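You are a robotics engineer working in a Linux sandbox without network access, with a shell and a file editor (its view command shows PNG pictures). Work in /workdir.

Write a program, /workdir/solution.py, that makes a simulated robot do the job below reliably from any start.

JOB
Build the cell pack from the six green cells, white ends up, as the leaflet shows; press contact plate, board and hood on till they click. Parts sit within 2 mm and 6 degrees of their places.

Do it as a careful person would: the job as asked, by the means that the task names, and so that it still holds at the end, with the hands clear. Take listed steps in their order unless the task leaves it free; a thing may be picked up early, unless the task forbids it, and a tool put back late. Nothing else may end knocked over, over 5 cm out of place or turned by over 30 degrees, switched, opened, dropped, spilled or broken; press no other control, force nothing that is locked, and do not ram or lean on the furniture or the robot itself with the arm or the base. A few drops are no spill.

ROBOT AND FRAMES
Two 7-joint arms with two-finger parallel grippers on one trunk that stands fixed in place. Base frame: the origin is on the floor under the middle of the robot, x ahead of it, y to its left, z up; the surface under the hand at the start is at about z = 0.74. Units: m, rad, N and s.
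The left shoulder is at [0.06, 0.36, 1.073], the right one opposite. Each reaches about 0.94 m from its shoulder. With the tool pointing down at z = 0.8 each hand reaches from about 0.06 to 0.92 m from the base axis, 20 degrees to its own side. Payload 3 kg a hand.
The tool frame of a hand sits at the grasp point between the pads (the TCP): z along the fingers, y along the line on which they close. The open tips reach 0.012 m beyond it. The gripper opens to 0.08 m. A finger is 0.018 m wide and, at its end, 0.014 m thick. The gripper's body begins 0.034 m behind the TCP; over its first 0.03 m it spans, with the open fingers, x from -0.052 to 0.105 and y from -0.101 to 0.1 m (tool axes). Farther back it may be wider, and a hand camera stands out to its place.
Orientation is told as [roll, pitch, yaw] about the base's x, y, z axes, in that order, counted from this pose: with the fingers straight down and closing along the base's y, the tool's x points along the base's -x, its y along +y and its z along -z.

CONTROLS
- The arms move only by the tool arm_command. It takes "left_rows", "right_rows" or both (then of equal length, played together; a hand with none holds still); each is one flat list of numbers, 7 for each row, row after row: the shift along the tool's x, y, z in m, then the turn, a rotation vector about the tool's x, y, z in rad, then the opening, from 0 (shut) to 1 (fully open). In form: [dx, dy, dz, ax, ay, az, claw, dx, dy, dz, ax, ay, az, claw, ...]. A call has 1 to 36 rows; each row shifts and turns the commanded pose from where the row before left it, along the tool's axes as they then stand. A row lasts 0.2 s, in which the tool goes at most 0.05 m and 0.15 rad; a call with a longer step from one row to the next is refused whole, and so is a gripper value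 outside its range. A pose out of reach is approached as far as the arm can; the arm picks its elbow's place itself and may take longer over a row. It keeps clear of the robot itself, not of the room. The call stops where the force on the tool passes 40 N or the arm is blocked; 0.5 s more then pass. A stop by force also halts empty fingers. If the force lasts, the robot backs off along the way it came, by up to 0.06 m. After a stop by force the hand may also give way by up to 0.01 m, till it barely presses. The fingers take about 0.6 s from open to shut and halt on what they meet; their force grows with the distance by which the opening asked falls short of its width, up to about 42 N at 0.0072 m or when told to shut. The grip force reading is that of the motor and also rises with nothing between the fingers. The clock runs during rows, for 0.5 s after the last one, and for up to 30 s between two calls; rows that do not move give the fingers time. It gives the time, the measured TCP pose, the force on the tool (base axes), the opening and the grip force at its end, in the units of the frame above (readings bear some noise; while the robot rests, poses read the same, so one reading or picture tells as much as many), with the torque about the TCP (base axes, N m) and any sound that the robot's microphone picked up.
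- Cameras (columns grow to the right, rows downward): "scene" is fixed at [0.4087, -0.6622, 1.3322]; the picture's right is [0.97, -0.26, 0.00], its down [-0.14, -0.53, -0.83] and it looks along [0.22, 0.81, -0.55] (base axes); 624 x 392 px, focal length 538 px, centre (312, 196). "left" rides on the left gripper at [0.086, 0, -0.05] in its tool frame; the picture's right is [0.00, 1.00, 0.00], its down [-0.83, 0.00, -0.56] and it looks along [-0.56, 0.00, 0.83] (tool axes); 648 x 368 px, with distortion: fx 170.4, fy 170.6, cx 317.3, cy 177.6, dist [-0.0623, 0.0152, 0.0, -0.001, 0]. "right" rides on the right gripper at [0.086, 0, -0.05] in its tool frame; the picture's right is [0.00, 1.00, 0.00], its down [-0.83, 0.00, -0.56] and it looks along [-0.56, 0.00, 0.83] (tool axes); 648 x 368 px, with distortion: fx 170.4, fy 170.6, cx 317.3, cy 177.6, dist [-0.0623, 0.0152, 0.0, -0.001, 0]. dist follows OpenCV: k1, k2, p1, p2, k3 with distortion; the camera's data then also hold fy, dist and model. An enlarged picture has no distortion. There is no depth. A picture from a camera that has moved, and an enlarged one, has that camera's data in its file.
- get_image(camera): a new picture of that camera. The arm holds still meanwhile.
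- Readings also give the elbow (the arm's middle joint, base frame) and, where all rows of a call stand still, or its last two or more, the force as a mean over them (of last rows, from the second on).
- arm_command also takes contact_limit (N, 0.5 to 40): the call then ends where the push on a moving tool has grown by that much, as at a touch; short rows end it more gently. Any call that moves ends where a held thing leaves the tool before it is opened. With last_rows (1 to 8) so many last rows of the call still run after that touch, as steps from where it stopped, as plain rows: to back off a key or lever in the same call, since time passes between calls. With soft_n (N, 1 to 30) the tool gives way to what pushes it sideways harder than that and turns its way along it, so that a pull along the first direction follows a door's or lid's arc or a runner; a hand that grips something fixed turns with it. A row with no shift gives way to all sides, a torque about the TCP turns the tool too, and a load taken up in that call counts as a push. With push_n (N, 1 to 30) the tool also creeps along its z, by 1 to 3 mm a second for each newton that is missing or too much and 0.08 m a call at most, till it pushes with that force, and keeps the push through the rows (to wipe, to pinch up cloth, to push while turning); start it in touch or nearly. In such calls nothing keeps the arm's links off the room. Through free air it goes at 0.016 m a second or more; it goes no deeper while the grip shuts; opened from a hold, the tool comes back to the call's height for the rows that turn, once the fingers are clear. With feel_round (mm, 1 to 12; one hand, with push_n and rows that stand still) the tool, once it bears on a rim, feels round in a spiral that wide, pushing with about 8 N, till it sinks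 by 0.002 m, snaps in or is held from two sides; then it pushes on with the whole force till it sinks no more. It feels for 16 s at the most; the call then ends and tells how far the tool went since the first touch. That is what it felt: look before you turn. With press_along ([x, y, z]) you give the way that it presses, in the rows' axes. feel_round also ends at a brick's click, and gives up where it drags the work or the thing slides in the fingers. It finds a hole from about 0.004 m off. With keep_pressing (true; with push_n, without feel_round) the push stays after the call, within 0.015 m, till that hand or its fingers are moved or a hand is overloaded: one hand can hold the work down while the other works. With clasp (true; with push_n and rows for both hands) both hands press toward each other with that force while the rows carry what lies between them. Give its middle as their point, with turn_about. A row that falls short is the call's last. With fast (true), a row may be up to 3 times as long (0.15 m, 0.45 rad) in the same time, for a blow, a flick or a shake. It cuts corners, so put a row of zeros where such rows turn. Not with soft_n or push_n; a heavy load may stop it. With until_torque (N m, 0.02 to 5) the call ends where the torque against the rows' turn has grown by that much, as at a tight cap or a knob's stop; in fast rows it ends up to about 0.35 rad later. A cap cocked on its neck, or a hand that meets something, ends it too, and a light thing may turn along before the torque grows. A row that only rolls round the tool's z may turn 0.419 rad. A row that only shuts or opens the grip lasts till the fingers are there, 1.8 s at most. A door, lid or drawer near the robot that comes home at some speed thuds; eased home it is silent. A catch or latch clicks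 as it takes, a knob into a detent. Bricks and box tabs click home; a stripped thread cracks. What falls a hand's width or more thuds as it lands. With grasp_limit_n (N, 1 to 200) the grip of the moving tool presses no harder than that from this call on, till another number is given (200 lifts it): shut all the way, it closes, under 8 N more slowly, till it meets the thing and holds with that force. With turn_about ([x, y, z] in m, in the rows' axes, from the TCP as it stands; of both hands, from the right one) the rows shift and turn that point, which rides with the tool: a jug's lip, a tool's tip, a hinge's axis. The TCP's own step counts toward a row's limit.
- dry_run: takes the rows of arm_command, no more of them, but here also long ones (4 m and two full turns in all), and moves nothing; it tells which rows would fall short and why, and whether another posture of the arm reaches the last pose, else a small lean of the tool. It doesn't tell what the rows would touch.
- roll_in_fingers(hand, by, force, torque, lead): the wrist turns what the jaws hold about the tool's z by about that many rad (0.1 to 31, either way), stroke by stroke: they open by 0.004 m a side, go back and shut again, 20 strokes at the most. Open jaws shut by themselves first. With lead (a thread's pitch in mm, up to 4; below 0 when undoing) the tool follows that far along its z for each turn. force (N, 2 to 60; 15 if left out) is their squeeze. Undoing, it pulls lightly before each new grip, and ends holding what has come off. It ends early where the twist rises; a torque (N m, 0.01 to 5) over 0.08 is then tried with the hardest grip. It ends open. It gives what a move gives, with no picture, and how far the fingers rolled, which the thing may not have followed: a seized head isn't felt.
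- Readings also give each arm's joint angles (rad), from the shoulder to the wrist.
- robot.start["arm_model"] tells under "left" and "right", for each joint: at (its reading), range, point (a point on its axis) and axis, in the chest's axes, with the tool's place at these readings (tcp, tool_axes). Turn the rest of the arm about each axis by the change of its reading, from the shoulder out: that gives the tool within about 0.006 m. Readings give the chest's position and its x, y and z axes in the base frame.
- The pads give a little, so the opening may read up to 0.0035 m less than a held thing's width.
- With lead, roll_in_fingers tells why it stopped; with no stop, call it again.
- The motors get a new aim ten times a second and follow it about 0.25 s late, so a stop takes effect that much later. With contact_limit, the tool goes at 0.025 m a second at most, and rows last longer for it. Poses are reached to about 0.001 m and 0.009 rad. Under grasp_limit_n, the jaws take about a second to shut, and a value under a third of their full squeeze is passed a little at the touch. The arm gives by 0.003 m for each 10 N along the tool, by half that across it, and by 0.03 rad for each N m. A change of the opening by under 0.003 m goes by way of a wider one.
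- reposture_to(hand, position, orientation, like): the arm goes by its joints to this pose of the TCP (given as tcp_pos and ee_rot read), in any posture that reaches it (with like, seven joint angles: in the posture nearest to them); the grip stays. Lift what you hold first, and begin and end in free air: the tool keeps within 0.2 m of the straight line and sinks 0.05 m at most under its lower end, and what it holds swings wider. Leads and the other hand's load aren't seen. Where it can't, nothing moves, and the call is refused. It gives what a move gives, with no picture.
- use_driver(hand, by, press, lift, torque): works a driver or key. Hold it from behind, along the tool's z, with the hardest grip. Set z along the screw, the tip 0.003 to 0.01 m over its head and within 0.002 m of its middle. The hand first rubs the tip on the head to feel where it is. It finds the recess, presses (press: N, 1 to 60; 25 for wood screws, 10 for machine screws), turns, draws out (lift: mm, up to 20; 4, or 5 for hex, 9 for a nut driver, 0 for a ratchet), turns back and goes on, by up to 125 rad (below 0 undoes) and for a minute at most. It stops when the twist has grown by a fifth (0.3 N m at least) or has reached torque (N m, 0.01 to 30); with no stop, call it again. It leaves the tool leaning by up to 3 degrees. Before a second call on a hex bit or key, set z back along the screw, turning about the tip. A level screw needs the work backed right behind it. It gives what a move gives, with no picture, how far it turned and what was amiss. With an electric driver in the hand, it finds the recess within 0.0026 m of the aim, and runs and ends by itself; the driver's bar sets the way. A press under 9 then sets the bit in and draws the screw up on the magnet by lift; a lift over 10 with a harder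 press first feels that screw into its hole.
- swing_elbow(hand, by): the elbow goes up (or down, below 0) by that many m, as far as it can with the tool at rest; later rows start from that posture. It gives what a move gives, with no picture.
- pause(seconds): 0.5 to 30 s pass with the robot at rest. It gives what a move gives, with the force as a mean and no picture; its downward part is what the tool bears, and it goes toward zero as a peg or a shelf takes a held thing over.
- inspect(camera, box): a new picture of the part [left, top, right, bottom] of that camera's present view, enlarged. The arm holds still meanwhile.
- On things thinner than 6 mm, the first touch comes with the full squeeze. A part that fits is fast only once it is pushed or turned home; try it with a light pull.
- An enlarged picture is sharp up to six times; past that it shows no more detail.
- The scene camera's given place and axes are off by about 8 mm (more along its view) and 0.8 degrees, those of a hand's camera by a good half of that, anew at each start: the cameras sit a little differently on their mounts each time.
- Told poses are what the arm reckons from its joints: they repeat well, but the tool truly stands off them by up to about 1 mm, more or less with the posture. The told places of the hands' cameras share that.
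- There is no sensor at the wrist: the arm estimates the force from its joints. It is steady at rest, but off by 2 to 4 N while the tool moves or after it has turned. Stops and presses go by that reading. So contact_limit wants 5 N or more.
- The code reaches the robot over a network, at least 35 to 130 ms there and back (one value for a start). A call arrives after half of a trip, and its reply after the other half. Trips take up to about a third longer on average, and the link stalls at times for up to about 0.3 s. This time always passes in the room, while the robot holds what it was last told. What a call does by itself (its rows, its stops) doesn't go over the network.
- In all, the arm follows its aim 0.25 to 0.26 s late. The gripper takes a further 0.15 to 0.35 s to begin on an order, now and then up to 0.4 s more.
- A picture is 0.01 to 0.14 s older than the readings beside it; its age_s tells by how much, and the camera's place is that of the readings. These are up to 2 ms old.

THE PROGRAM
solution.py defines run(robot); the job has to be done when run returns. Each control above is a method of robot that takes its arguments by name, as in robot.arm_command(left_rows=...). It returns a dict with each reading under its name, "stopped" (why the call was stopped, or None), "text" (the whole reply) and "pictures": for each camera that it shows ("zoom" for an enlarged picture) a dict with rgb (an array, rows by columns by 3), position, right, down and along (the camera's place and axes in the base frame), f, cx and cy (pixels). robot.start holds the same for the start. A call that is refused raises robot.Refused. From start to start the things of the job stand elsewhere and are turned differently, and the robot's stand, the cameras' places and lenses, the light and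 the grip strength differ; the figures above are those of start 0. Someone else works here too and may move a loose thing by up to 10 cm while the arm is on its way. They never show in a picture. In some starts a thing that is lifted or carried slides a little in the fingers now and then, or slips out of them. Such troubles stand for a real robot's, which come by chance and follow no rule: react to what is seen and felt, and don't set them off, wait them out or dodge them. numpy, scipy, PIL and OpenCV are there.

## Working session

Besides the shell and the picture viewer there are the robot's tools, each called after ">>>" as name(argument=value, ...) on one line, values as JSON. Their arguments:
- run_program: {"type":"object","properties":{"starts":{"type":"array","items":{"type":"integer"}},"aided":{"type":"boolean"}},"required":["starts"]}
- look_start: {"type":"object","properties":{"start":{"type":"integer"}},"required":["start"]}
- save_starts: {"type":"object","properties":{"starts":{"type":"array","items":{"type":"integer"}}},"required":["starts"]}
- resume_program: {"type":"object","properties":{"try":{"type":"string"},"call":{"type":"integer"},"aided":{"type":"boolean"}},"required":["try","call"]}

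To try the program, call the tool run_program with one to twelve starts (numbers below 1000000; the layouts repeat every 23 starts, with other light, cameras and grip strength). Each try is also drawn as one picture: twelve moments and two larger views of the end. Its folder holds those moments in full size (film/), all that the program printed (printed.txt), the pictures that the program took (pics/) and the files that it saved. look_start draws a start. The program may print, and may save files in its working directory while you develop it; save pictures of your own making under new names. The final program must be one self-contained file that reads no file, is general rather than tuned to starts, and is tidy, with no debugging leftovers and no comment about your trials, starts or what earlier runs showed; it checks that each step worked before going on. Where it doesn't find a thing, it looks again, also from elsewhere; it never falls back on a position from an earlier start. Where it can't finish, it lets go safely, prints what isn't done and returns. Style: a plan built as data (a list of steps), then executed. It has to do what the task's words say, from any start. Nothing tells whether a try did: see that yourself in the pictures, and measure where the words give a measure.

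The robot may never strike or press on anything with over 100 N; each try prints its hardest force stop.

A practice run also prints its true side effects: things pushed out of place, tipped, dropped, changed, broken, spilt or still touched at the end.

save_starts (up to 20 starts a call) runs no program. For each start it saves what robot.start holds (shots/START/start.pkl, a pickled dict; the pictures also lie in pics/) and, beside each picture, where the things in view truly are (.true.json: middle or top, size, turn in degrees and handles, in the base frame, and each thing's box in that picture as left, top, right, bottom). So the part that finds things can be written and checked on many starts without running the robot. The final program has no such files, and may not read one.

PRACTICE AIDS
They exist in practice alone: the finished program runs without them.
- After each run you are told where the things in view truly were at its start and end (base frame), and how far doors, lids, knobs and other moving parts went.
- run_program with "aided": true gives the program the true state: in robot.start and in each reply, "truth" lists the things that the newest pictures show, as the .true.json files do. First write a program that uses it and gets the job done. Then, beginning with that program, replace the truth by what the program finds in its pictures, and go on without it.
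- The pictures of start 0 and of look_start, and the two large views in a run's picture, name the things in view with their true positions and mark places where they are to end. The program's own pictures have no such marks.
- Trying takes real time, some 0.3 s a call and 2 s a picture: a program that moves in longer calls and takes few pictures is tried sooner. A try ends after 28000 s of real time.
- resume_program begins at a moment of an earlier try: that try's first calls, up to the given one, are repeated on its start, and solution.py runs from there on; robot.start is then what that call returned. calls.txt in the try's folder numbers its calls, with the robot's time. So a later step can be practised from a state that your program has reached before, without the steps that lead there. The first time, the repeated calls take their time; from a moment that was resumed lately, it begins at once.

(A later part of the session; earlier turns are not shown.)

```bash
cd /workdir && cat src/30_vision.py
```

```text
# ---------------------------------------------------------------- seeing

@functools.cache
def finger_solids(opening_mm):
    half = opening_mm / 2
    fingers = []
    for s in BOTH:
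        fingers.append(block(9, 7.2, -7, 12, y=s * (half + 7.2)))
        fingers.append(Solid(rectangle(9, 3.5, -6, y=s * (half + 11)), rectangle(10.5, 8, -24, y=s * (half + 18.5)),
                             rectangle(10.5, 8, -35, y=s * (half + 18.5))))
    return fingers


def hand_solids(opening):
    """Fingers, body, camera and wrist in the tool's frame."""
    return finger_solids(round(opening / MM)) + HAND_BODY


HAND_BODY = [
    Solid(rectangle(13, 93, -34), rectangle(21, 101, -48), rectangle(32, 103, -110)),
    Solid(rectangle(4, 17, -48, x=88), rectangle(20, 17, -72, x=92), rectangle(10, 17, -110, x=40)),
    block(16, 21, -95, -46, x=-37),
    rod(50, -280, -105, corners=12),
]


def sample(image, pixels):
    return cv2.remap(image, pixels.astype(np.float32), None, cv2.INTER_LINEAR)


class View:
    """An undistorted picture with the pose of its camera and of the hand that carries it."""

    def __init__(self, picture, camera, hand, opening):
        self.rgb = np.asarray(picture["rgb"], np.uint8)
        self.f, self.centre = picture["f"], np.array([picture["cx"], picture["cy"]])
        self.size = np.array(self.rgb.shape[1::-1])
        self.camera, self.hand = camera, hand
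        self.screens = hand_solids(opening)[:5]
        self.slope_maps = {}

    @property
    def eye(self):
        return self.camera[:3, 3]

    def project(self, points):
        local = (points - self.eye) @ self.camera[:3, :3]
        return self.centre + self.f * local[..., :2] / np.maximum(local[..., 2:], 1e-6)

    def scale(self, point):
        """Pixels to the metre at this point."""
        return self.f / max((point - self.eye) @ self.camera[:3, 2], 0.02)

    def frames(self, points, border=3):
        pixels = self.project(points)
        return np.all((pixels > border) & (pixels < self.size - 1 - border), axis=-1)

    def sees(self, points, others=()):
        """Which of the points lie in the picture, hidden neither by the hand nor by the other things."""
        seen = self.frames(points)
        rays = unit(points - self.eye)
        screens = [(self.hand, self.screens, 1.5 * MM)]
        for thing in others:
            if np.any(np.linalg.norm(np.cross(rays, thing.middle - self.eye), axis=1) < thing.shape.radius):
                screens.append((thing.pose, thing.shape.solids, 1 * MM))
        for frame, solids, grown in screens:
            if seen.any():
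                back = inverse(frame)
                eye, local = apply(back, self.eye), apply(back, points[seen])
                seen[seen] = np.min([solid.crossing(eye, local, grown) for solid in solids], axis=0) > 1
        return seen

    def unexplained(self, things):
        """A mask of the pixels that none of the things covers."""
        mask = np.ones(self.rgb.shape[:2], np.uint8)
        for thing in things:
            for solid in thing.shape.solids:
                pixels = np.clip(self.project(apply(thing.pose, solid.corners)), -1e4, 1e4)
                cv2.fillConvexPoly(mask, cv2.convexHull(pixels.round().astype(np.int32)), 0)
        return cv2.erode(mask, np.ones((5, 5), np.uint8))

    def slopes(self, blur):
        """Maps of the colour steps along columns and along rows, and of the brightness around, in 1/64 grey levels.

        The more they are blurred, the smaller they are kept."""
        level = int(np.clip(round(2 * math.log2(max(blur, 1.0))), 0, 8))
        if level not in self.slope_maps:
            sigma = 2 ** (level / 2)
            soft = cv2.GaussianBlur(self.rgb * np.float32(64), (0, 0), sigma)
            span, gain = 2 * round(3 * sigma) + 1, 1.25 * math.hypot(sigma, 1)
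            maps = [cv2.Sobel(soft, -1, *order, ksize=1, scale=gain) for order in ((1, 0), (0, 1))]
            size = (self.size * min(1, 1.42 / sigma)).astype(int)
            self.slope_maps[level] = [cv2.resize(m, size).astype(np.int16) for m in (*maps, cv2.blur(soft, (span, span)))]
        return self.slope_maps[level]

    def contrast(self, pixels, normals, looks, blur, around):
        """How strongly the pixels (edges, trials, 2) show the expected edges, against the brightness around."""
        maps = self.slopes(blur)
        pixels, around = ((p + 0.5) * (maps[0].shape[1::-1] / self.size) - 0.5 for p in (pixels, around))
        across, down, level = map(sample, maps, (pixels, pixels, around))
        normals, looks = normals.astype(np.float32)[:, None], looks.astype(np.float32)
        steps = -(across * normals[..., :1] + down * normals[..., 1:]) / (level + 640)
        return (steps @ looks[:, :3, None])[..., 0] + looks[:, 3:] * np.abs(steps[..., 1])

    def outline(self, shape, where, index):
        """These edge samples' places in the room, their pixels and the outward direction there."""
        points = apply(where, shape.at[index])
        pixels = self.project(points)
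        way, out = (self.project(points + 0.1 * MM * v[index] @ where[:3, :3].T) - pixels
                    for v in (shape.way, shape.out))
        normals = unit(way[:, ::-1] * [1, -1])
        return points, pixels, normals * np.where((normals * out).sum(axis=1) < 0, -1, 1)[:, None]

    def edges(self, shape, where, others=()):
        """The index and the outline of the edge samples that show in this picture."""
        index = shape.shown(apply(inverse(where), self.eye))
        index = index[self.sees(apply(where, shape.at[index]), others)]
        return index, *self.outline(shape, where, index)

    def misses(self, shape, where, others, reach):
        """Pairs each edge sample with the picture's edge within reach of it.

        Gives the samples' index and place, the direction in the room in which the picture's edge lies off,
        how far it does (m) and a weight, which is 0 where no edge shows."""
        index, points, pixels, normals = self.edges(shape, where, others)
        if not len(index):
            return index, points, points, np.zeros(0), np.zeros(0)
        span = max(2.5, reach * self.scale(points.mean(axis=0)))
        steps = np.linspace(-span, span, 21)
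        trials = pixels[:, None] + steps[:, None] * normals[:, None]
        strength = self.contrast(trials, normals, shape.look[index], span / 6, pixels[:, None])
        before, here, after = strength[:, :-2], strength[:, 1:-1], strength[:, 2:]
        merit = np.where((here >= before) & (here > after), np.clip(here - 0.08, 0, None), 0)
        best = np.arange(len(index)), (np.sqrt(merit) * (1.2 - (steps[1:-1] / span) ** 2)).argmax(axis=1)
        bend = np.minimum(before[best] - 2 * here[best] + after[best], -1e-9)
        nudge = np.clip(0.5 * (before[best] - after[best]) / bend, -0.5, 0.5)
        offset = steps[1:-1][best[1]] + nudge * (steps[1] - steps[0])
        depth = (points - self.eye) @ self.camera[:3, 2]
        slope = np.c_[normals * self.f, -(normals * (pixels - self.centre)).sum(axis=1)] / depth[:, None]
        return (index, points, unit(slope) @ self.camera[:3, :3].T, offset / np.linalg.norm(slope, axis=1),
                np.clip(merit[best] / 0.12, 0, 1))


def levers(points, directions, frame):
    """How far the points go along the directions for shifts along and turns about the frame's axes."""
    return np.c_[directions @ frame[:3, :3], np.cross(points - frame[:3, 3], directions) @ frame[:3, :3]]


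def nudge(frame, change):
    """The motion in the room for a small shift along and turn about the frame's axes."""
    return frame @ pose(change[:3], turn(change[3:])) @ inverse(frame)


def robust_step(rates, misses, weights, spread, freedom, so_far):
    """Least squares that discounts misses beyond the spread; each unknown is held near 0 by its freedom."""
    step = np.zeros(rates.shape[1])
    hold = (2 * spread / np.maximum(freedom, 1e-9)) ** 2
    for _ in range(4):
        trust = weights / (1 + ((misses - rates @ step) / spread) ** 2) ** 2
        step = np.linalg.solve(rates.T * trust @ rates + np.diag(hold), rates.T @ (trust * misses) - hold * so_far)
    return step


LEVEL = np.array([0.02, 0.02, 0, 0, 0, 0.5])
FREE = np.array([0.02, 0.02, 0.02, 0.5, 0.5, 0.5])
NEARLY_LEVEL = np.array([0.02, 0.02, 0.02, 0.03, 0.03, 0.5])
BETWEEN_PADS = np.array([0.02, 0.001, 0.02, 0.01, 0.4, 0.02])
SWAY = np.array([0, 0, 0, 0.005, 0.005, 0.003])
NEAR = (2, 1.5, 1.1, 0.8, 0.6)
FAR = (9, 7, 5, 3, *NEAR)
ENOUGH_EDGES = 50


def fit(shape, views, where, freedom=LEVEL, others=(), axes=np.eye(3), reaches=NEAR):
    """Moves the part till its edges lie on the pictures' edges; freedom counts along and about the axes."""
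    so_far = np.zeros(6)
    for reach in reaches:
        frame = pose(apply(where, shape.middle), axes)
        found = [view.misses(shape, where, others, reach * MM) for view in views]
        _, points, directions, misses, weights = map(np.concatenate, zip(*found))
        pixel = 1 / max(view.scale(frame[:3, 3]) for view in views)
        rates = levers(points, directions, frame)
        if shape.is_round:
            spin = where[:3, 2] @ axes
            rates[:, 3:] -= np.outer(rates[:, 3:] @ spin, spin)
        step = robust_step(rates, misses, weights, max(0.6 * reach * MM, pixel), freedom, so_far)
        so_far += step
        where = nudge(frame, step) @ where
    return where


def support(shape, view, where, others=(), slack=0.5 * MM):
    """For each edge sample that should show: its index and how well the picture bears it out (0 to 1)."""
    slack = max(slack, 1.2 / view.scale(where[:3, 3]))
    index, _, _, misses, weights = view.misses(shape, where, others, 1.5 * slack)
    return index, weights * (np.abs(misses) < slack)


def agreement(shape, views, where, others=(), slack=1 * MM):
    """The share of the thing's outline and of its marks that the pictures bear out; little if few edges show."""
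    index, borne = map(np.concatenate, zip(*(support(shape, view, where, others, slack) for view in views)))
    weights = np.where(shape.is_mark[index], 1.5, 1)
    return (weights * borne).sum() / max(weights.sum(), ENOUGH_EDGES)


def best_fit(shape, views, poses, others=(), slack=1 * MM):
    """The agreement of the pose that agrees best, and that pose."""
    return max(((agreement(shape, views, p, others, slack), p) for p in poses), key=lambda pair: pair[0])


def fit_held(shape, view, where):
    """The agreement and pose of a part between the fingers. It counts as having slid if that fits clearly better."""
    def best_from(starts, reaches):
        fits = [fit(shape, [view], p, BETWEEN_PADS, axes=view.hand[:3, :3], reaches=reaches) for p in starts]
        return best_fit(shape, [view], fits, slack=0.5 * MM)

    up = way_out(view.hand)
    slides = [aside * np.cross(up, view.hand[:3, 1]) - down * up for aside in (-6, 0, 6) for down in range(0, 21, 4)]
    still, slid = best_from([where], NEAR), best_from([shifted(where, slide * MM) for slide in slides], (4, 3, *NEAR))
    return slid if slid[0] > 1.3 * still[0] else still


def groove(views, where):
    """How dark the groove under a cell's white end shows (0 to 1), if the cell lies like this."""
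    depths = [0.0]
    for view in views:
        x, y, _ = apply(inverse(where), view.eye)
        around = [9.1 * heading(math.atan2(y, x) + angle) for angle in np.linspace(-0.6, 0.6, 9)]
        points = apply(where, (np.array(around)[:, None] + np.outer(np.arange(56.5, 63.3, 0.25), Z)) * MM)
        green = sample(view.rgb, view.project(points))[..., 1].mean(axis=0) + 3
        depths.append(np.max(1 - green[5:-5] / np.minimum(green[:-10], green[10:])))
    return max(depths)


def marking(shape, views, where):
    """How well the marks on the thing's top are borne out (0 to 1); middling if they face away."""
    index, borne = map(np.concatenate, zip(*(support(shape, view, where, slack=1 * MM) for view in views)))
    return borne[shape.is_mark[index]].mean() if shape.is_mark[index].any() else 0.5


def is_upended(shape, views, where):
    """Whether the part's top is what was taken for its foot; the outline alone doesn't tell."""
    other_way = where @ shape.upended
    if shape is CELL: log('groove %.2f %.2f'%(groove(views,where),groove(views,other_way)))
    if shape in (PLATE,HOOD): log('marking %.2f %.2f'%(marking(shape,views,where),marking(shape,views,other_way)))
    if shape is CELL:
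        return groove(views, other_way) > max(0.15, 2 * groove(views, where))
    return shape in (PLATE, HOOD) and marking(shape, views, other_way) > marking(shape, views, where)


def fit_mount(thing, sightings, mount):
    """Finds how the camera sits on the hand, from a thing that stands level and where each view alone places it.

    Gives the mount, the thing's pose and the usual miss of an edge in the worst view."""
    shape, planes = thing.shape, []
    for view, where in sightings:
        index, _, directions, misses, weights = view.misses(shape, where, (), 0.8 * MM)
        points = apply(inverse(view.camera), apply(where, shape.at[index]) + directions * misses[:, None])
        normals = unit(np.cross(np.cross(points, directions @ view.camera[:3, :3]), points))
        planes.append((view.hand, shape.at[index][weights > 0.5], normals[weights > 0.5]))

    def changed(change):
        return mount @ pose(change[:3], turn(change[3:6])), thing.pose @ pose(change[6:9], turn(change[9:]))

    def misses_by_view(change):
        camera, where = changed(change)
        return [(apply(inverse(hand @ camera) @ where, at) * normals).sum(axis=1) for hand, at, normals in planes]

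    freedom = np.r_[[5 * MM] * 3, [0.01] * 3, 0.05, 0.05, 1e-5, 1e-4, 1e-4, 0.5]
    best = least_squares(lambda c: np.r_[np.arcsinh(np.concatenate(misses_by_view(c)) / (0.5 * MM)), c / freedom],
                         np.zeros(12), x_scale=freedom).x
    return *changed(best), max(np.median(np.abs(misses)) for misses in misses_by_view(best))
```

```bash
cd /workdir && cat src/40_find.py src/50_room.py
```

```text
# ---------------------------------------------------------------- finding

def scores(shape, masks, where, shifts, blur):
    """How clearly the thing's edges show, shifted by each of the shifts; masks holds each view's free pixels."""
    total, count = np.zeros(len(shifts)), np.zeros(len(shifts))
    for view, mask in masks.items():
        index = shape.shown(apply(inverse(where), view.eye))
        index = index[::max(1, len(index) // 40)]
        points, _, normals = view.outline(shape, where, index)
        trials = view.project(points[:, None] + shifts)
        free = sample(mask, trials)
        contrast = view.contrast(trials, normals, shape.look[index], blur * view.scale(where[:3, 3]), trials)
        total += (np.clip(contrast / 0.25, -0.5, 1) * free).mean(axis=0)
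        count += free.mean(axis=0)
    return total / (count + 0.3)


def level_grid(half, step):
    count = round(half / step)
    x, y = np.mgrid[-count:count + 1, -count:count + 1].reshape(2, -1) * step
    return np.c_[x, y, np.zeros(len(x))]


def best_views(views, point, radius=0.0):
    """Of the views from each place, the most enlarged one that frames a ball round the point, or else the point."""
    best = {}
    for view in sorted(views, key=lambda view: (bool(view.frames(point, radius * view.scale(point))), view.f)):
        if view.frames(point):
            best[tuple(view.eye.round(2))] = view
    return list(best.values())


def upright(shape, z):
    period = 15 if shape.is_round else 180 if shape in STOCK else 360
    return [pose(z * Z, turn(yaw * Z)) for yaw in np.radians(range(0, period, 15))]


def lowered(shape, where, z):
    """The pose shifted so that the thing's lowest point is at this height."""
    return shifted(where, (z - apply(where, shape.corners)[:, 2].min()) * Z)


def resting(shape, yaw, lean, z):
    """The pose of a thing that rests at this height over the origin and leans so (rotation vector in degrees)."""
    return lowered(shape, pose(axes=turn(math.radians(yaw) * Z) @ turn(np.radians(lean))) @ pose(-shape.middle), z)


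def lying(shape, z):
    """The ways in which a part may lie after a fall."""
    leans = {CELL: [90 * Y], PLATE: [180 * X, 90 * X], BOARD: [180 * X, 133 * X]}.get(shape, [90 * Y, 90 * X])
    return [resting(shape, yaw, lean, z) for lean in leans for yaw in range(0, 360, 10)]


class Search:
    """Looks for one shape in some views, leaving out what the other things cover."""

    def __init__(self, shape, views, others=(), slack=2.5 * MM):
        self.shape, self.others, self.slack = shape, others, slack
        self.masks = {view: view.unexplained(others) for view in views}
        self.step = float(np.clip(0.12 * shape.radius, 6 * MM, 20 * MM))

    def views_of(self, point, radius):
        views = list(self.masks)
        return views if self.shape.radius > 0.15 else best_views(views, point, radius)

    def best_of(self, attitudes, centre, half, step):
        """Each place of a level grid round the centre, with its best score and the attitude that gives it."""
        shifts = level_grid(half, step)
        views = self.views_of(apply(attitudes[0], self.shape.middle) + centre, max(half, self.shape.radius) / 2)
        masks = {view: self.masks[view] for view in views}
        table = np.array([scores(self.shape, masks, shifted(a, centre), shifts, 0.55 * step) for a in attitudes])
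        return centre + shifts, table.max(axis=0), table.argmax(axis=0)

    def seeds(self, attitudes, centre, half, count):
        tiles = [self.best_of(attitudes[::2], centre + tile, min(half, 0.07), self.step)
                 for tile in level_grid(half, 0.14)]
        places, values, _ = map(np.concatenate, zip(*tiles))
        values[np.abs(places - centre).max(axis=1) > half + self.step] = 0
        for _ in range(count):
            if values.max() > 0.12:
                place = places[values.argmax()]
                values[np.linalg.norm(places - place, axis=1) < 3 * self.step] = 0
                yield place

    def settled(self, where):
        """Fits the thing from this pose on. Gives how well it then agrees, and its pose."""
        views = self.views_of(apply(where, self.shape.middle), self.shape.radius / 2)
        if not views:
            return 0.0, where
        reaches = np.geomspace(max(0.5 * self.step, 4 * MM), 0.7 * self.slack, 5) / MM
        level = fit(self.shape, views, where, LEVEL, self.others, reaches=reaches)
        results = [(agreement(self.shape, views, level, self.others, self.slack), level)]
        if len(views) > 1 and self.shape in PARTS and 0.15 < results[0][0] < 0.95:
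            free = fit(self.shape, views, level, FREE, self.others, reaches=[8, 7, 6, *reaches])
            before, after = (apply(p, self.shape.corners)[:, 2] for p in (level, free))
            if (after - before).max() > 1.3 * self.slack and after.min() > before.min() - 3 * MM - self.slack:
                results.append((agreement(self.shape, views, free, self.others, self.slack) - 0.04, free))
        return max(results, key=lambda result: result[0])

    def near(self, attitudes, centre, half, count=4):
        """The likeliest poses within half of the centre (its height aside), best first, with their agreement."""
        found = []
        for seed in self.seeds(attitudes, centre * [1, 1, 0], half, count):
            places, values, which = self.best_of(attitudes, seed, 1.35 * self.step, self.step / 3)
            found.append(self.settled(shifted(attitudes[which[values.argmax()]], places[values.argmax()])))
        return sorted(found, key=lambda result: -result[0])


TABLE_HEIGHT = 0.74
FOUND, SURE = 0.6, 0.8
STOCK = {LEAFLET: 1, CELL: 6, DEAD_CELL: 4, STAND: 1, HOOD: 1, TRAY: 1, BOARD: 1, PLATE: 1, REST: 1}


class Bench:
    """What stands where on the work mat. The pack is the tray with all that has been put on it."""

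    def __init__(self, level=TABLE_HEIGHT):
        self.level, self.mat, self.things = level, None, []
        self.stock, self.pack_shape = dict(STOCK), TRAY

    def all(self, shape):
        return [thing for thing in self.things if thing.shape is shape]

    def one(self, shape):
        if not self.all(shape):
            raise Trouble(f"no {shape.name} is in sight")
        return self.all(shape)[0]

    @property
    def pack(self):
        return self.one(self.pack_shape)

    def but(self, *left_out):
        return [thing for thing in self.things if thing not in left_out]

    def screens(self, thing):
        """The things that may hide some of this one; it may well lie on top of a flat one that seems to."""
        return [other for other in self.but(thing) if other.middle[2] > self.level + 8 * MM]

    def forget(self, *things):
        self.things = self.but(*things)

    def lacking(self, shape):
        return self.stock[shape] - len(self.all(shape))

    def join(self, part, seat):
        """Counts the part as a piece of the pack from now on."""
        pack = self.pack
        self.forget(part)
        self.stock[part.shape] -= 1
        self.stock[pack.shape] = 0
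        self.pack_shape = pack.shape = pack.shape.joined(part.shape, seat)
        self.stock = {pack.shape: 1, **self.stock}

    def has_left(self, thing, views):
        """Whether the views show the thing's place, and no such thing there."""
        views = best_views(views, thing.middle, thing.shape.radius / 2)
        borne = [support(thing.shape, view, thing.pose, self.but(thing), 3 * MM)[1] for view in views]
        return any(len(values) > 60 for values in borne) and np.concatenate(borne).mean() < 0.55

    def admit(self, shape, found, least):
        """Takes the best of the found poses for the things that are lacking, where no other thing is."""
        for score, where in sorted(found, key=lambda result: -result[0]):
            thing = Thing(shape, where)
            points = np.vstack([thing.cloud, thing.middle])
            solid = [other for other in self.things if {other.shape, shape} != {STAND, DEAD_CELL}]
            apart_from_all = all(other.distance(points) > (-3 if other.shape is shape else -5) * MM for other in solid)
            if score > least and self.lacking(shape) and apart_from_all:
                self.things = [*self.things, thing]
                log('found',shape.name,ps(where),round(score,2))

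    def find_mat(self, views):
        found = Search(MAT, views, slack=8 * MM).near([pose(self.level * Z)], 0.7 * X, 0.28)
        if not found or found[0][0] < 0.3:
            raise Trouble("the work mat is not in sight")
        self.mat = Thing(MAT, found[0][1])

    def find(self, views, shapes, fallen=()):
        """Looks all over the mat for what is lacking of these shapes; those in fallen may also be lying."""
        for shape in filter(self.lacking, shapes):
            search = Search(shape, views, self.things, slack=(5 if shape is LEAFLET else 2.5) * MM)
            scope = self.mat.pose[:3, 3] - 0.05 * X, 0.42, 2 * self.lacking(shape) + 4
            found = search.near([pose(self.level * Z)] if shape is LEAFLET else upright(shape, self.level), *scope)
            self.admit(shape, found, SURE)
            if shape in fallen and self.lacking(shape):
                found += search.near(lying(shape, self.level), *scope)
            self.admit(shape, found, FOUND)

    def loose_shapes(self):
        return [shape for shape in self.stock if shape in (*PARTS, self.pack_shape)]

    def find_on_pack(self, views, shape, heights):
        """Looks for a lacking part that has fallen on or into the pack, at these heights over the table."""
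        for pack in self.all(self.pack_shape) if self.lacking(shape) else ():
            ways = [way for z in heights for way in upright(shape, self.level + z)]
            found = Search(shape, views, self.but(pack)).near(ways, pack.middle, 30 * MM, 8)
            if found:
                views = best_views(views, pack.middle, pack.shape.radius)
                score, where = best_fit(shape, views, [where for _, where in found], self.things, 2.5 * MM)
                log('on pack',shape.name,ps(inverse(pack.pose)@where),round(score,2))
                if score > FOUND:
                    self.things = [*self.things, Thing(shape, where)]

    def aligned(self, views):
        """Turns each view a little, so that the known things show where they are: a hand's told pose is a bit off."""
        marks = self.but(*self.all(LEAFLET))
        for view in views if marks else ():
            so_far = np.zeros(6)
            for reach in (9 * MM, 6 * MM, 4 * MM):
                found = [view.misses(thing.shape, thing.pose, self.but(thing), reach) for thing in marks]
                _, points, directions, misses, weights = map(np.concatenate, zip(*found))
                step = robust_step(levers(points, directions, view.camera), misses, weights, 0.5 * reach, SWAY, so_far)
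                so_far += step
                view.camera = view.camera @ pose(axes=turn(-step[3:]))
        return views

    def take_stock(self, views):
        """Finds the mat, and the things that show from the first place; the other places then have their say."""
        self.find_mat(views)
        self.find([view for view in views if close(view.camera, views[0].camera, 0.01, 0.1)], self.stock)
        for thing in self.but(*self.all(LEAFLET)):
            thing.pose = fit(thing.shape, best_views(views, thing.middle) or views, thing.pose, reaches=(10, 8, 7))
        views = self.aligned(views)
        for thing in self.but(*self.all(LEAFLET)):
            score, thing.pose = Search(thing.shape, views, self.screens(thing)).settled(thing.pose)
            if score < 0.5:
                self.forget(thing)

    def update(self, views):
        """Forgets the things that have left their places, with what lay on them, and looks for those missing."""
        gone = [thing for thing in self.but(*self.all(LEAFLET)) if self.has_left(thing, views)]
        gone += [thing for thing in self.but(*gone) if any(other.distance(thing.cloud) < 0 for other in gone)]
        for t in gone: log('gone',t.shape.name,ps(t.pose))
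        wanted, packs = [*self.loose_shapes(), *(thing.shape for thing in gone)], self.all(self.pack_shape)
        self.forget(*gone)
        self.find(views, [shape for shape in self.stock if shape in wanted or not self.all(shape)], PARTS)
        if self.pack_shape is not TRAY and self.lacking(self.pack_shape):
            # A pack that shows nowhere else may just be covered by a part that fell on it.
            self.things = [*self.things, *packs]


# ---------------------------------------------------------------- keeping clear

WALL_GAP = 55 * MM
TRAVEL_GAP = 45 * MM
CARRY_GAP = 12 * MM


def corners_of(solids):
    return np.vstack([solid.corners for solid in solids])


class Room:
    """The things that a hand has to keep clear of, with the table and the wall at the mat's left."""

    def __init__(self, bench, *left_out):
        self.level = bench.level
        self.wall = bench.mat.pose[1, 3] + MAT.half[1] + WALL_GAP
        self.things = bench.but(*left_out)
        self.cloud = np.vstack([np.zeros((0, 3))] + [thing.cloud for thing in self.things])
        tops = [thing.box(0)[:, 2].max() for thing in self.things if thing.shape is not LEAFLET]
        self.travel_height = max([self.level + 0.1, *tops]) + TRAVEL_GAP

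    def clearance(self, hand, solids):
        """How far the solids, given in the hand's frame, are from the things and the wall; 30 mm at the most."""
        corners, local = corners_of(solids), apply(inverse(hand), self.cloud)
        gaps = [30 * MM, self.wall - apply(hand, corners)[:, 1].max()]
        local = local[np.all((local > corners.min(axis=0) - 30 * MM) & (local < corners.max(axis=0) + 30 * MM), axis=1)]
        return min(gaps + [solid.distance(local).min() for solid in solids if len(local)])

    def over_table(self, hand, solids):
        return apply(hand, corners_of(solids))[:, 2].min() - self.level

    def route(self, arm, goal):
        """Waypoints that lift the empty hand over the things, take it round the leaflet and lower it to the goal."""
        height = max(self.travel_height, min(arm.aim[2, 3], goal[2, 3]))
        a, b = (at_height(p, max(p[2, 3], height)) for p in (arm.aim, goal))
        solids = hand_solids(FULL_OPENING)
        best, best_gap = None, -math.inf
        for limits in ((2, 2), (0.76, 2), (2, self.wall - 0.15), (0.72, self.wall - 0.15), (0.6, self.wall - 0.2)):
            route = [a, *(shifted(p, np.minimum(0, [*limits, 2] - p[:3, 3])) for p in (a, b)), b]
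            gap = min(self.clearance(p, solids) for p in arm.along(route, step=0.03, swing=0.25))
            if gap > best_gap + 2 * MM:
                best, best_gap = route, gap
            if gap > 20 * MM:
                break
        route = [arm.aim, *best, goal]
        return [p for before, p in zip(route, route[1:]) if not close(before, p, 0.1 * MM, 0.001)] + [goal]

    def is_clear(self, arm, waypoints, opening):
        return all(self.clearance(hand, hand_solids(opening)) > 2 * MM for hand in arm.along(waypoints, step=0.02))

    def least_height(self, hand, solids):
        """The lowest height at which a loaded hand is well clear of all there; inf if there is none."""
        lowest = hand[2, 3] - self.over_table(hand, solids) + CARRY_GAP
        best, best_gap = math.inf, 2 * MM
        for z in lowest + np.arange(0, 0.13, 0.01):
            gap = self.clearance(at_height(hand, z), solids)
            if gap > best_gap + 1 * MM:
                best, best_gap = z, gap
            if gap >= CARRY_GAP:
                break
        return best

    def low_path(self, arm, start, end, solids):
        """A path for a loaded hand, low over the mat and round things rather than over them. None if it is blocked."""
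        way, paths = (end[:3, 3] - start[:3, 3]) * [1, 1, 0], []
        for detour in (0, 0.04, -0.04, 0.08, -0.08):
            aside = detour * unit(np.cross(Z, way))
            poses = arm.along([start, shifted(start, 0.3 * way), end], step=0.02, swing=0.12)
            bulge = np.minimum(1, 3 - 3 * np.abs(np.linspace(-1, 1, len(poses))))
            poses = [shifted(hand, share * aside) for hand, share in zip(poses, bulge)]
            if detour and not all(map(arm.reaches, poses[1:-1])):
                continue
            heights = np.array([self.least_height(hand, solids) for hand in poses])
            paths.append((heights.sum() + 1.5 * abs(detour), poses, heights))
        cost, poses, heights = min(paths, key=lambda path: path[0])
        if math.isinf(cost):
            return None
        heights[0], heights[-1] = max(heights[0], start[2, 3]), max(heights[-1], end[2, 3])
        steps = np.abs(np.arange(len(poses))[:, None] - np.arange(len(poses)))
        eased = (heights - 0.04 * np.maximum(steps - 1, 0)).max(axis=1)
        return [at_height(hand, z) for hand, z in zip(poses, eased)] + [end]

    def space_at(self, places, above=0.0):
        """The level distance of each place from the things that rise above that height."""
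        cloud = np.vstack([self.cloud[self.cloud[:, 2] > self.level + above], [9, 9, 9]])
        return cKDTree(cloud[:, :2]).query(places[:, :2])[0]
```

```bash
cd /workdir && cat src/60_look.py src/70_carry.py
```

```text
# ---------------------------------------------------------------- looking about

# Places of the camera round a thing: direction (degrees), distance, height, the hand's pitch and its turn aside.
ORBIT = ((-80, 0.08, 0.16, 0, 0), (-40, 0.14, 0.13, 0, 20), (-10, 0.03, 0.19, 20, 0),
         (20, 0.1, 0.22, 0, 0), (40, 0.12, 0.12, -15, -20), (75, 0.08, 0.16, 0, 0))
TWO_SIDES = ((35, 0.11, 0.14, 0, 0), (-35, 0.11, 0.14, 0, 0), (25, 0.19, 0.16, 0, 0), (-25, 0.19, 0.16, 0, 0))


class Looker:
    """Moves the empty hands about and keeps track of what is on the bench."""

    def __init__(self, robot):
        self.robot = robot
        self.arms = [Arm(robot, side) for side in ("left", "right")]
        self.bench = Bench()
        self.busy = self.arms[0]

    def travel(self, arm, goal):
        if self.bench.mat is None:
            return arm.go(at_height(arm.aim, max(arm.aim[2, 3], goal[2, 3])), goal, goal)
        room, straight = Room(self.bench), arm.posture(arm.aim)
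        route = room.route(arm, goal)
        wound = straight is not None and np.abs(straight - arm.angles).max() > 0.3
        if wound or not arm.can_follow([arm.aim, *route], arm.angles):
            arm.go(at_height(arm.aim, max(arm.aim[2, 3], room.travel_height + 0.02)))
            if room.clearance(arm.aim, hand_solids(arm.opening)) > 25 * MM:
                arm.unwind()
            route = room.route(arm, goal)
            if not arm.can_follow([arm.aim, *route], arm.angles):
                raise Trouble(f"the {arm.side} arm has no free way")
        return arm.go(*route)

    def park(self, arm):
        if not close(arm.aim, arm.rest, 0.01, 0.05):
            self.travel(arm, arm.rest)

    def use(self, arm):
        """Gets the other arm out of this one's way."""
        for other in self.arms:
            if other is not arm:
                self.park(other)
        self.busy = arm

    def viewpoints(self, arm, thing, orbit):
        """Those poses of the orbit round the thing that are in reach and clear."""
        room, poses = Room(self.bench), []
        for direction, distance, height, pitch, aside in orbit:
            yaw = arm.bearing(thing.middle) + math.radians(direction) * arm.sign
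            axes = tool_axes(yaw + math.radians(aside) * arm.sign, math.radians(pitch))
            hand = pose(thing.middle - distance * heading(yaw) + height * Z - axes @ arm.mount[:3, 3], axes)
            hand = at_height(hand, max(hand[2, 3], self.bench.level + 0.12, thing.box()[:, 2].max() + 0.04))
            if (arm.reaches(hand) and room.clearance(hand, hand_solids(FULL_OPENING)) > 20 * MM
                    and arm.posture(hand) is not None):
                poses.append(hand)
        return poses

    def view_round(self, arm, thing, margin=15 * MM):
        """Close views of the thing from two sides, as far as the arm can get them."""
        self.use(arm)
        arm.opening, views = FULL_OPENING, []
        for hand in self.viewpoints(arm, thing, TWO_SIDES)[:2]:
            self.travel(arm, hand)
            views.append(arm.look(thing.box(margin)))
        return views or [arm.look(thing.box(margin))]

    def examine(self, thing):
        """Measures how a thing lies, for it may lean on another."""
        arm = min(self.arms, key=lambda arm: np.linalg.norm(thing.middle - arm.shoulder) - 0.05 * (arm is self.busy))
        views = self.view_round(arm, thing)
        if len(views) > 1:
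            search = Search(thing.shape, views, self.bench.screens(thing), slack=1 * MM)
            score, where = search.settled(thing.pose)
            if is_upended(thing.shape, views, where):
                score, where = search.settled(where @ thing.shape.upended)
            log('examine',thing.shape.name,ps(thing.pose),'->',ps(where),round(score,2))
            if score < 0.5:
                self.bench.forget(thing)
                raise Trouble(f"the {thing.shape.name} is not where it was")
            thing.pose = where

    def sight(self, arm, thing):
        """Corrects the thing's place by a picture from where the hand is, unless it is hidden from there."""
        views, others = [arm.look(thing.box())], self.bench.but(thing)
        if len(views[0].edges(thing.shape, thing.pose, others)[0]) < ENOUGH_EDGES:
            log('sight hidden',thing.shape.name)
            return
        fits = [fit(thing.shape, views, thing.pose, LEVEL, others, reaches=reaches) for reaches in (NEAR, FAR)]
        score, where = best_fit(thing.shape, views, fits, others)
        log('sight',thing.shape.name,ps(where),'d',((where-thing.pose)[:2,3]*1000).round(2),'%.2f'%np.degrees(wrap(yaw_of(where)-yaw_of(thing.pose))),round(score,2),len(views[0].edges(thing.shape, thing.pose, others)[0]))
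        if score < 0.45:
            if thing.shape is not self.bench.pack_shape:
                self.bench.forget(thing)
            raise Trouble(f"the {thing.shape.name} is not where it was")
        thing.pose = where
        if is_upended(thing.shape, views, where):
            thing.pose = where @ thing.shape.upended
            raise Trouble(f"the {thing.shape.name} is the other way round")

    def check_surroundings(self, arm):
        """Someone may have moved a thing into the way."""
        views = [arm.look()]
        for thing in self.bench.things:
            near = np.linalg.norm(thing.middle - arm.pose[:3, 3]) < 0.3
            if near and thing.shape in self.bench.loose_shapes() and not thing.doubted:
                if self.bench.has_left(thing, views):
                    thing.doubted = True
                    raise Trouble(f"a {thing.shape.name} nearby seems to have moved")

    def calibrate_on(self, arm, thing):
        """Goes round the thing to find how the camera sits on the hand. Tells whether the views agreed."""
        sightings, attitude = [], shifted(thing.pose, -thing.pose[:3, 3] * [1, 1, 0])
        for hand in self.viewpoints(arm, thing, ORBIT):
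            self.travel(arm, hand)
            views = [arm.look(thing.box(30 * MM))]
            found = Search(thing.shape, views, slack=1.5 * MM).near([attitude], thing.pose[:3, 3], 27 * MM, 2)
            for _, where in found[:1]:
                where = fit(thing.shape, views, where, FREE, reaches=(4, 3, *NEAR))
                if agreement(thing.shape, views, where) > 0.55:
                    sightings.append((views[0], where))
        if len(sightings) < 5:
            log('cal few',len(sightings))
            return False
        mount, where, worst = fit_mount(thing, sightings, CAMERA_MOUNT)
        log('cal',arm.side,thing.shape.name,len(sightings),ms(mount),ps(where),'worst %.2f'%(worst/MM))
        if worst < 0.8 * MM:
            arm.mount = mount
        return arm.mount is mount

    def calibrate(self, arm):
        self.use(arm)
        for lookout in arm.lookouts():
            self.travel(arm, lookout)
            views, rough = arm.overlook(), Bench()
            rough.take_stock(views)
            self.bench, self.arms[0].wall = rough, Room(rough).wall
            parts = [thing for thing in rough.things if thing.shape in (HOOD, TRAY, CELL, PLATE)]
            parts.sort(key=lambda thing: (-len(self.viewpoints(arm, thing, ORBIT)), thing.shape is PLATE,
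                                          np.linalg.norm(thing.middle - arm.shoulder)))
            if any(self.calibrate_on(arm, thing) for thing in parts[:2]):
                return
        raise Trouble(f"the {arm.side} camera's views of a part don't agree")

    def tour(self, attempt=0):
        """Pictures of the whole mat from four places."""
        views = []
        for arm in sorted(self.arms, key=lambda arm: arm is not self.busy):
            self.use(arm)
            arm.opening = FULL_OPENING
            for lookout in arm.lookouts(attempt):
                self.travel(arm, lookout)
                views += arm.overlook()
        return views

    def survey(self, _step):
        for arm in self.arms:
            if arm.mount is CAMERA_MOUNT:
                self.calibrate(arm)
        views, bench = self.tour(), Bench()
        bench.take_stock(views)
        bench.update(bench.aligned(views))
        bench.find(views, [DEAD_CELL])
        self.bench, self.arms[0].wall = bench, Room(bench).wall
        for attempt in range(1, 4):
            if any(map(bench.lacking, PARTS)):
                bench.update(bench.aligned(self.tour(attempt)))
        for shape in PARTS:
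            bench.one(shape)


# ---------------------------------------------------------------- picking and carrying

@dataclass(eq=False)
class Grip:
    """A way to hold a part: the hand's yaws (degrees), the finger tips' height and the part's width (mm).

    The yaws and the height count in the part's own frame, or in the frame given for another side up."""
    yaws: tuple
    tips: float
    width: float
    for_seating: bool = False
    frame: np.ndarray = field(default_factory=pose)

    @property
    def opening(self):
        return min(FULL_OPENING, (self.width + 13) * MM)

    def hand(self, yaw, pitch):
        yaw, pitch = math.radians(yaw), math.radians(pitch)
        height = self.tips + 12 * math.cos(pitch) + 9 * abs(math.sin(pitch))
        return self.frame @ pose(height * MM * Z, tool_axes(yaw, pitch))


ALL_ROUND, ACROSS, LENGTHWISE = tuple(range(0, 360, 15)), (0, 180), (90, 270)
GRIPS = {
    CELL: [Grip(ALL_ROUND, 53.7, 18.2, True), Grip(ALL_ROUND, 44, 18.2), Grip(ALL_ROUND, 31, 18.2),
           *(Grip(ALL_ROUND, tips, 18.2, frame=CELL.upended) for tips in (36, 50)),
           Grip(LENGTHWISE, 1.5, 65.1, frame=inverse(lying(CELL, 0)[0]))],
    TRAY: [Grip(LENGTHWISE, 36, 27.8), Grip(LENGTHWISE, 48, 27.8), Grip(ACROSS, 8, 45.2)],
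    PLATE: [Grip(ACROSS, 1.5, 45.2, True), Grip(LENGTHWISE, 1.5, 66.6, True),
            *(Grip(ACROSS, 2, 45.2, frame=PLATE.upended @ pose(s * 22 * MM * X)) for s in BOTH)],
    BOARD: [Grip(LENGTHWISE, 5, 45, True), *(Grip(ACROSS, 5.5, 14.4, frame=pose(s * 21 * MM * X)) for s in BOTH),
            *(Grip(ACROSS, 2, 35.7, frame=BOARD.upended @ pose(s * 18 * MM * X)) for s in BOTH),
            Grip(LENGTHWISE, 3, 55.7, frame=BOARD.upended)],
    HOOD: [Grip(ACROSS, 58, 49.9, True), Grip(LENGTHWISE, 58, 71.3, True),
           *(Grip(yaws, 46, width, frame=frame) for frame in (pose(), HOOD.upended)
             for yaws, width in ((ACROSS, 49.9), (LENGTHWISE, 71.3))),
           *(Grip(ACROSS, 46, 49.9, frame=inverse(side)) for side in turned(lying(HOOD, 0)[0], ACROSS))],
}
PITCHES = (0, *(sign * pitch for pitch in (12, 24, 32, 40, 50, 70, 90) for sign in BOTH))
MOST_TILT = math.radians(53)
MOST_SLIDE = 18 * MM


@dataclass(eq=False)
class Move:
    """An arm's hold on a thing, with the thing's pose in the hand and the pose that it is bound for."""
    arm: Arm
    thing: Thing
    grip: Grip
    in_hand: np.ndarray
    cost: float
    goal: np.ndarray = None
    width: float = None

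    def hand(self, where):
        return where @ inverse(self.in_hand)

    def solids(self):
        return [*hand_solids(self.grip.width * MM), Solid(apply(self.in_hand, self.thing.shape.box(0)))]

    def over(self, gap):
        """The hand's pose with the finger tips that far over the thing's top."""
        hand = self.hand(self.thing.pose)
        depth = self.thing.box(0)[:, 2].max() - apply(hand, corners_of(finger_solids(0)))[:, 2].min()
        return shifted(hand, (depth + gap) * way_out(hand))


class Carrier(Looker):
    """Takes parts up and sets them down."""

    def __init__(self, robot):
        super().__init__(robot)
        self.held, self.missed = None, []

    def takes(self, thing, room, seating):
        """The ways to take the thing up that are in reach and clear, the best first."""
        moves = []
        if thing.shape.is_round and math.sin(tilt_of(thing.pose)) > 0.1:
            axis = thing.pose[:3, 2]
            level = unit(np.cross(Z, axis))
            thing.pose = pose(thing.pose[:3, 3], np.c_[np.cross(level, axis), level, axis])
        for rank, grip in enumerate(GRIPS[thing.shape]):
            solids = hand_solids(grip.opening)
            for yaw, pitch in itertools.product(grip.yaws, [0] * grip.for_seating if seating else PITCHES):
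                hand = thing.pose @ grip.hand(yaw, pitch)
                if tool_tilt(hand) > MOST_TILT or abs(hand[2, 1]) > 0.5:
                    continue
                raised = max(0.0, 1.5 * MM - room.over_table(hand, solids))
                hand = shifted(hand, raised * way_out(hand))
                arms = [arm for arm in self.arms if raised < min(8.5 * MM, 0.3 * thing.shape.height) and arm.reaches(hand)]
                gap = room.clearance(hand, solids) if arms else 0
                if gap < 2 * MM or HAND_BODY[0].distance(apply(inverse(hand), thing.cloud)).min() < 2 * MM:
                    continue
                shallow = grip.for_seating and abs(pitch) > 20 and thing.shape in (CELL, HOOD)
                cost = (1.5 * tool_tilt(hand) + 3 * abs(hand[2, 1]) + 0.15 * rank + 0.4 * shallow
                        + 0.8 * max(0, 1 - gap / (14 * MM)) ** 2
                        + 0.5 * sum(close(hand, missed, 25 * MM, 0.4) for missed in self.missed))
                for arm in arms:
                    effort = 0.08 * abs(arm.lean_and_yaw(hand)[1]) + arm.strain(hand) + 0.2 * (arm is not self.busy)
                    moves.append(Move(arm, thing, grip, inverse(hand) @ thing.pose, cost + effort))
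        return sorted(moves, key=lambda move: move.cost)

    def path(self, move, start, end):
        """The loaded hand's waypoints from the start to the end, or None."""
        lifted = shifted(start, CARRY_GAP * way_out(start))
        path = Room(self.bench, move.thing).low_path(move.arm, lifted, end, move.solids())
        return path and [lifted, *path]

    def ends(self, move, goals, room, seating):
        """The goals at which the hand could let go of the thing, the best first."""
        arm, solids, ends = move.arm, hand_solids(move.grip.opening), []
        first_yaw = arm.lean_and_yaw(move.hand(move.thing.pose))[1]
        for goal, cost in goals:
            end = move.hand(goal)
            if tool_tilt(end) < MOST_TILT and room.over_table(end, solids) > 0 and arm.reaches(end):
                yaw = arm.lean_and_yaw(end)[1]
                swing = 0.3 * abs(yaw) if seating else 0.1 * abs(yaw - first_yaw)
                ends.append((cost + swing + arm.strain(end), goal))
        ends.sort(key=lambda entry: entry[0])
        return (goal for _, goal in ends if room.clearance(move.hand(goal), solids) > 3 * MM)

    def plan(self, thing, goals, seating=False):
        """The best move that takes the thing to one of the goals (pairs of pose and cost), or None."""
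        room = Room(self.bench, thing)
        downs = -np.array([goal[2, :3] for goal, _ in goals]).reshape(-1, 3)
        moves = [move for move in self.takes(thing, room, seating)
                 if np.any(downs @ move.in_hand[2, :3] > math.cos(MOST_TILT))]
        for move in moves[:40]:
            arm, start = move.arm, move.hand(thing.pose)
            for move.goal in itertools.islice(self.ends(move, goals, room, seating), 5):
                approach = [move.over(35 * MM), start]
                angles = arm.posture(approach[0])
                if not arm.can_follow(approach, angles) or not room.is_clear(arm, approach, move.grip.opening):
                    break
                path = self.path(move, start, move.hand(move.goal))
                if path and arm.can_follow([*approach, *path], angles):
                    log('plan',thing.shape.name,arm.side,move.grip.tips,move.grip.width,'from',ps(start@pose(axes=TOOL_DOWN)),'to',ps(move.hand(move.goal)@pose(axes=TOOL_DOWN)),'cost %.2f'%move.cost,'gap %.1f'%(room.clearance(start,hand_solids(move.grip.opening))*1000))
                    return move
        return None

    def check_hold(self):
        move = self.held
        if abs(move.arm.width - move.width) > 2 * MM:
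            raise Trouble(f"the {move.thing.shape.name} has slipped")

    def pick(self, move):
        """Takes hold of the thing. A grasp that fails stays on the list of misses, so that another gets its turn."""
        arm, thing = move.arm, move.thing
        self.missed.append(move.hand(thing.pose))
        self.use(arm)
        arm.opening = move.grip.opening
        self.travel(arm, move.over(35 * MM))
        self.sight(arm, thing)
        self.check_surroundings(arm)
        offset = arm.settle(move.over(5 * MM), within=0.6 * MM)
        hand = move.hand(thing.pose)
        if arm.move(*[shifted(hand, offset)] * 2, contact_limit=8) and apart(arm.pose, hand) > 2.5 * MM:
            raise Trouble(f"the fingers met something on their way to the {thing.shape.name}")
        self.held, move.width = move, arm.grip(0)
        if abs(move.width + 1 * MM - move.grip.width * MM) > 3 * MM:
            arm.grip(move.grip.opening)
            self.held = None
            raise Trouble(f"the fingers did not get hold of the {thing.shape.name}")
        self.missed.pop()
        move.in_hand = inverse(arm.pose) @ thing.pose
        move.in_hand = shifted(move.in_hand, -apply(move.in_hand, thing.shape.middle) * Y)

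    def way_to(self, end):
        """The loaded hand's waypoints from where it is, if the arm can follow them."""
        arm = self.held.arm
        path = self.path(self.held, arm.aim, end)
        return path if path and arm.can_follow([arm.aim, *path], arm.angles) else None

    def carry(self, end):
        path = self.way_to(end)
        if not path:
            raise Trouble(f"there is no free way for the {self.held.thing.shape.name}")
        self.held.arm.go(*path, end, step=0.022, swing=0.125)
        self.check_hold()

    def sight_held(self):
        """Measures how the part sits in the fingers, where it may have slid. Tells whether it could be made out."""
        move = self.held
        arm, shape = move.arm, move.thing.shape
        move.thing.pose = arm.pose @ move.in_hand
        score, where = fit_held(shape, arm.look(move.thing.box(15 * MM)), move.thing.pose)
        log('held',shape.name,ps(pose(axes=TOOL_DOWN)@move.in_hand),'->',ps(pose(axes=TOOL_DOWN)@inverse(arm.pose)@where),round(score,2))
        if score > 0.38:
            move.thing.pose, move.in_hand = where, inverse(arm.pose) @ where
        return move.thing.pose is where

    def let_go(self, gap=13 * MM):
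        """Opens the fingers and lifts them off the part."""
        move, self.held = self.held, None
        arm = move.arm
        arm.grip(min(FULL_OPENING, arm.width + gap))
        arm.go(shifted(arm.aim, 45 * MM * way_out(arm.aim)), step=0.02)

    def set_down(self):
        move = self.held
        hand = move.hand(move.goal)
        move.arm.go(shifted(hand, 6 * MM * Z), step=0.015)
        leeway = np.clip(Room(self.bench).over_table(hand, HAND_BODY), -6 * MM, 6 * MM)
        move.arm.move(shifted(hand, -leeway * Z), step=0.002, contact_limit=5)
        self.check_hold()
        where = pose((move.arm.pose @ move.in_hand)[:3, 3], move.goal[:3, :3])
        move.thing.pose = lowered(move.thing.shape, where, self.bench.level)
        self.let_go()

    def shift(self, move):
        """Takes a thing to another place on the mat."""
        self.pick(move)
        self.carry(shifted(move.hand(move.goal), CARRY_GAP * Z))
        self.sight_held()
        self.set_down()

    def put_away(self):
        """Lowers the held part onto a free place, or else where it is, till it is borne, and lets go."""
        move = self.held
        arm, thing = move.arm, move.thing
        move.width, thing.pose = arm.width, arm.aim @ move.in_hand
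        height = arm.aim[2, 3] - Room(self.bench).over_table(arm.aim, move.solids())
        move.in_hand = inverse(arm.aim) @ shifted(thing.pose, -MOST_SLIDE * Z)
        for place, _ in self.free_places(thing, 0.5 * X + 0.2 * arm.sign * Y, 1.0):
            end = at_height(shifted(arm.aim, place - thing.middle), height + MOST_SLIDE + CARRY_GAP)
            if arm.reaches(end) and self.way_to(end):
                self.carry(end)
                break
        arm.move(at_height(arm.aim, height - 5 * MM), step=0.003, contact_limit=5)
        self.let_go()

    def empty_hand(self):
        """Leaves the hand empty and high up. The part that it had will have to be found anew."""
        move, arm = self.held, self.busy
        if move:
            self.bench.forget(move.thing)
            if arm.grip(0) > 3 * MM:
                self.put_away()
            self.held = None
        if arm.aim[2, 3] < arm.rest[2, 3]:
            up = [p for p in arm.between(arm.aim, at_height(arm.aim, arm.rest[2, 3]), 0.02) if arm.reaches(p)]
            arm.go(*up[-1:])

    def is_shared(self, places, margin=10 * MM):
        """Which of the places both hands can work at."""
        shared = [(np.linalg.norm((places - arm.shoulder)[..., :2], axis=-1) < 0.72)
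                  & (np.linalg.norm((places - arm.rest[:3, 3])[..., :2], axis=-1) > HANDS_APART + margin)
                  for arm in self.arms]
        return np.all(shared, axis=0)

    def free_places(self, thing, near, pull):
        """Places on the mat with room for the thing and a hand, with their costs; pull draws them to a point."""
        middle, room = self.bench.mat.pose[:3, 3], Room(self.bench, thing)
        places = middle + level_grid(0.3, 0.02)
        space = np.minimum(room.space_at(places) + 0.05, room.space_at(places, 30 * MM))
        from_edge = places[:, 0] - (middle[0] - MAT.half[0])
        costs = (8 * np.maximum(0, 0.14 - space) + 4 * np.maximum(0, 0.14 - from_edge)
                 + pull * np.linalg.norm((places - near)[:, :2], axis=1) + 0.3 * ~self.is_shared(places))
        reach = np.min([np.linalg.norm((places - arm.shoulder)[:, :2], axis=1) for arm in self.arms], axis=0)
        costs[(reach > 0.72) | (reach < 0.42) | (room.space_at(places) < thing.shape.radius + 15 * MM)] = math.inf
        chosen = []
        while len(chosen) < 8 and costs.min() < math.inf:
            chosen.append((places[costs.argmin()], costs.min()))
            costs[np.linalg.norm(places - chosen[-1][0], axis=1) < 0.07] = math.inf
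        return chosen

    def standing_goals(self, thing, near, pull=1.0):
        return [(goal, cost) for place, cost in self.free_places(thing, near, pull)
                for goal in turned(pose(place), range(0, 360, 30))]

    def plan_standing(self, thing):
        """A move that stands the thing on a free place toward the middle of the mat, or None."""
        goals = self.standing_goals(thing, 0.5 * (thing.middle + 0.5 * X))
        if thing.shape in (PLATE, BOARD) and tilt_of(thing.pose) > 2:
            # The wrist can't turn a flat part all the way over, but far enough for it to tip onto its foot.
            leans = [sign * lean for sign in BOTH for lean in (78 * Y, 65 * X, 40 * X)]
            goals = [(goal @ resting(thing.shape, 0, lean, rise * MM), cost + 0.1 * rise + 0.01 * np.abs(lean).sum())
                     for goal, cost in goals for lean in leans for rise in (0, 6, 12)]
        return self.plan(thing, goals)

    def could_stand(self, thing, where):
        """Whether the thing could be stood up if it lay like this."""
        now, thing.pose = thing.pose, where
        move, thing.pose = self.plan_standing(thing), now
        return move is not None

    def plan_lying(self, thing):
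        """A move that lays a fallen thing down in such a way that the next one can stand it up, or None."""
        if tilt_of(thing.pose) < 1 or not self.takes(thing, Room(self.bench, thing), seating=False):
            return None
        for place, _ in self.free_places(thing, 0.5 * (thing.middle + 0.5 * X), 1.0)[:4]:
            for way in sorted(lying(thing.shape, 0)[::3], key=lambda way: -way[0, 2]):
                goals = turned(shifted(way, place), ALL_ROUND if thing.shape.is_round else ACROSS)
                if all(self.could_stand(thing, shifted(goals[0], s * 5 * MM * (X - Y))) for s in BOTH):
                    if move := self.plan(thing, [(shifted(goal, k * 7 * MM * Z), k) for goal in goals for k in (0, 1)]):
                        return move
        return None

    def plan_handy(self, thing):
        """A move that brings the thing nearer to an upright grasp, or None."""
        return self.plan_standing(thing) or self.plan_lying(thing)

    def plan_clearing(self, thing):
        """A move that takes away the part that is in the way of this thing, or None."""
        everything = self.bench.things
        for other in self.bench.but(thing):
            if other.shape in PARTS and apart(other.pose, thing.pose) < 0.18:
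                self.bench.forget(other)
                helps, self.bench.things = self.plan_handy(thing), everything
                goals = [goal for goal in self.standing_goals(other, 0.5 * X) if apart(goal[0], thing.pose) > 0.18]
                move = helps and (self.plan(other, goals) or self.plan_lying(other))
                if move:
                    return move
        return None

    def plan_push(self, thing):
        """An arm and the path of its shut fingers, down, along and up, to push the thing into the open; or None."""
        room, cloud = Room(self.bench, thing), thing.cloud[::3]
        ways = [heading(angle) for angle in np.radians(range(0, 360, 15))]
        gaps = np.array([[min(other.distance(cloud + far * MM * way) for other in room.things) for far in (12, 25, 45)]
                         for way in ways])
        for k in [k for k in np.argsort(-gaps.sum(axis=1)) if gaps[k].min() > -3 * MM][:10]:
            behind = thing.middle + (((cloud - thing.middle) @ ways[k]).min() - 22 * MM) * ways[k]
            for pitch, yaw, arm in itertools.product((0, 0.5, -0.5), sorted(np.arange(-6, 7) / 3, key=abs), self.arms):
                start = at_height(pose(behind, tool_axes(yaw, pitch)), room.level + 18 * MM)
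                path = [shifted(start, by) for by in (0.08 * Z, 0 * Z, 0.055 * ways[k], 0.05 * ways[k] + 0.08 * Z)]
                if (all(map(arm.reaches, path)) and room.is_clear(arm, path, 0)
                        and room.over_table(start, HAND_BODY) > 3 * MM and arm.can_follow(path, arm.posture(path[0]))):
                    log('push',thing.shape.name,arm.side,ps(start@pose(axes=TOOL_DOWN)),ways[k])
                    return arm, path
        return None

    def push(self, arm, path):
        self.use(arm)
        arm.opening = 0
        self.travel(arm, path[0])
        arm.move(*path[1:3], contact_limit=8)
        arm.go(at_height(arm.aim, path[3][2, 3]))

    def find_anew(self, thing):
        self.bench.forget(thing)
        self.bench.update(self.bench.aligned(self.tour()))

    def make_handy(self, thing):
        """Does one thing toward an upright grasp of this thing."""
        if move := self.plan_handy(thing) or self.plan_clearing(thing):
            self.shift(move)
            if 0.1 < tilt_of(move.goal) < 1.5:
                self.find_anew(move.thing)
        elif stroke := self.plan_push(thing):
            self.push(*stroke)
            self.find_anew(thing)
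        else:
            raise Trouble(f"no hand can get at the {thing.shape.name}")
```

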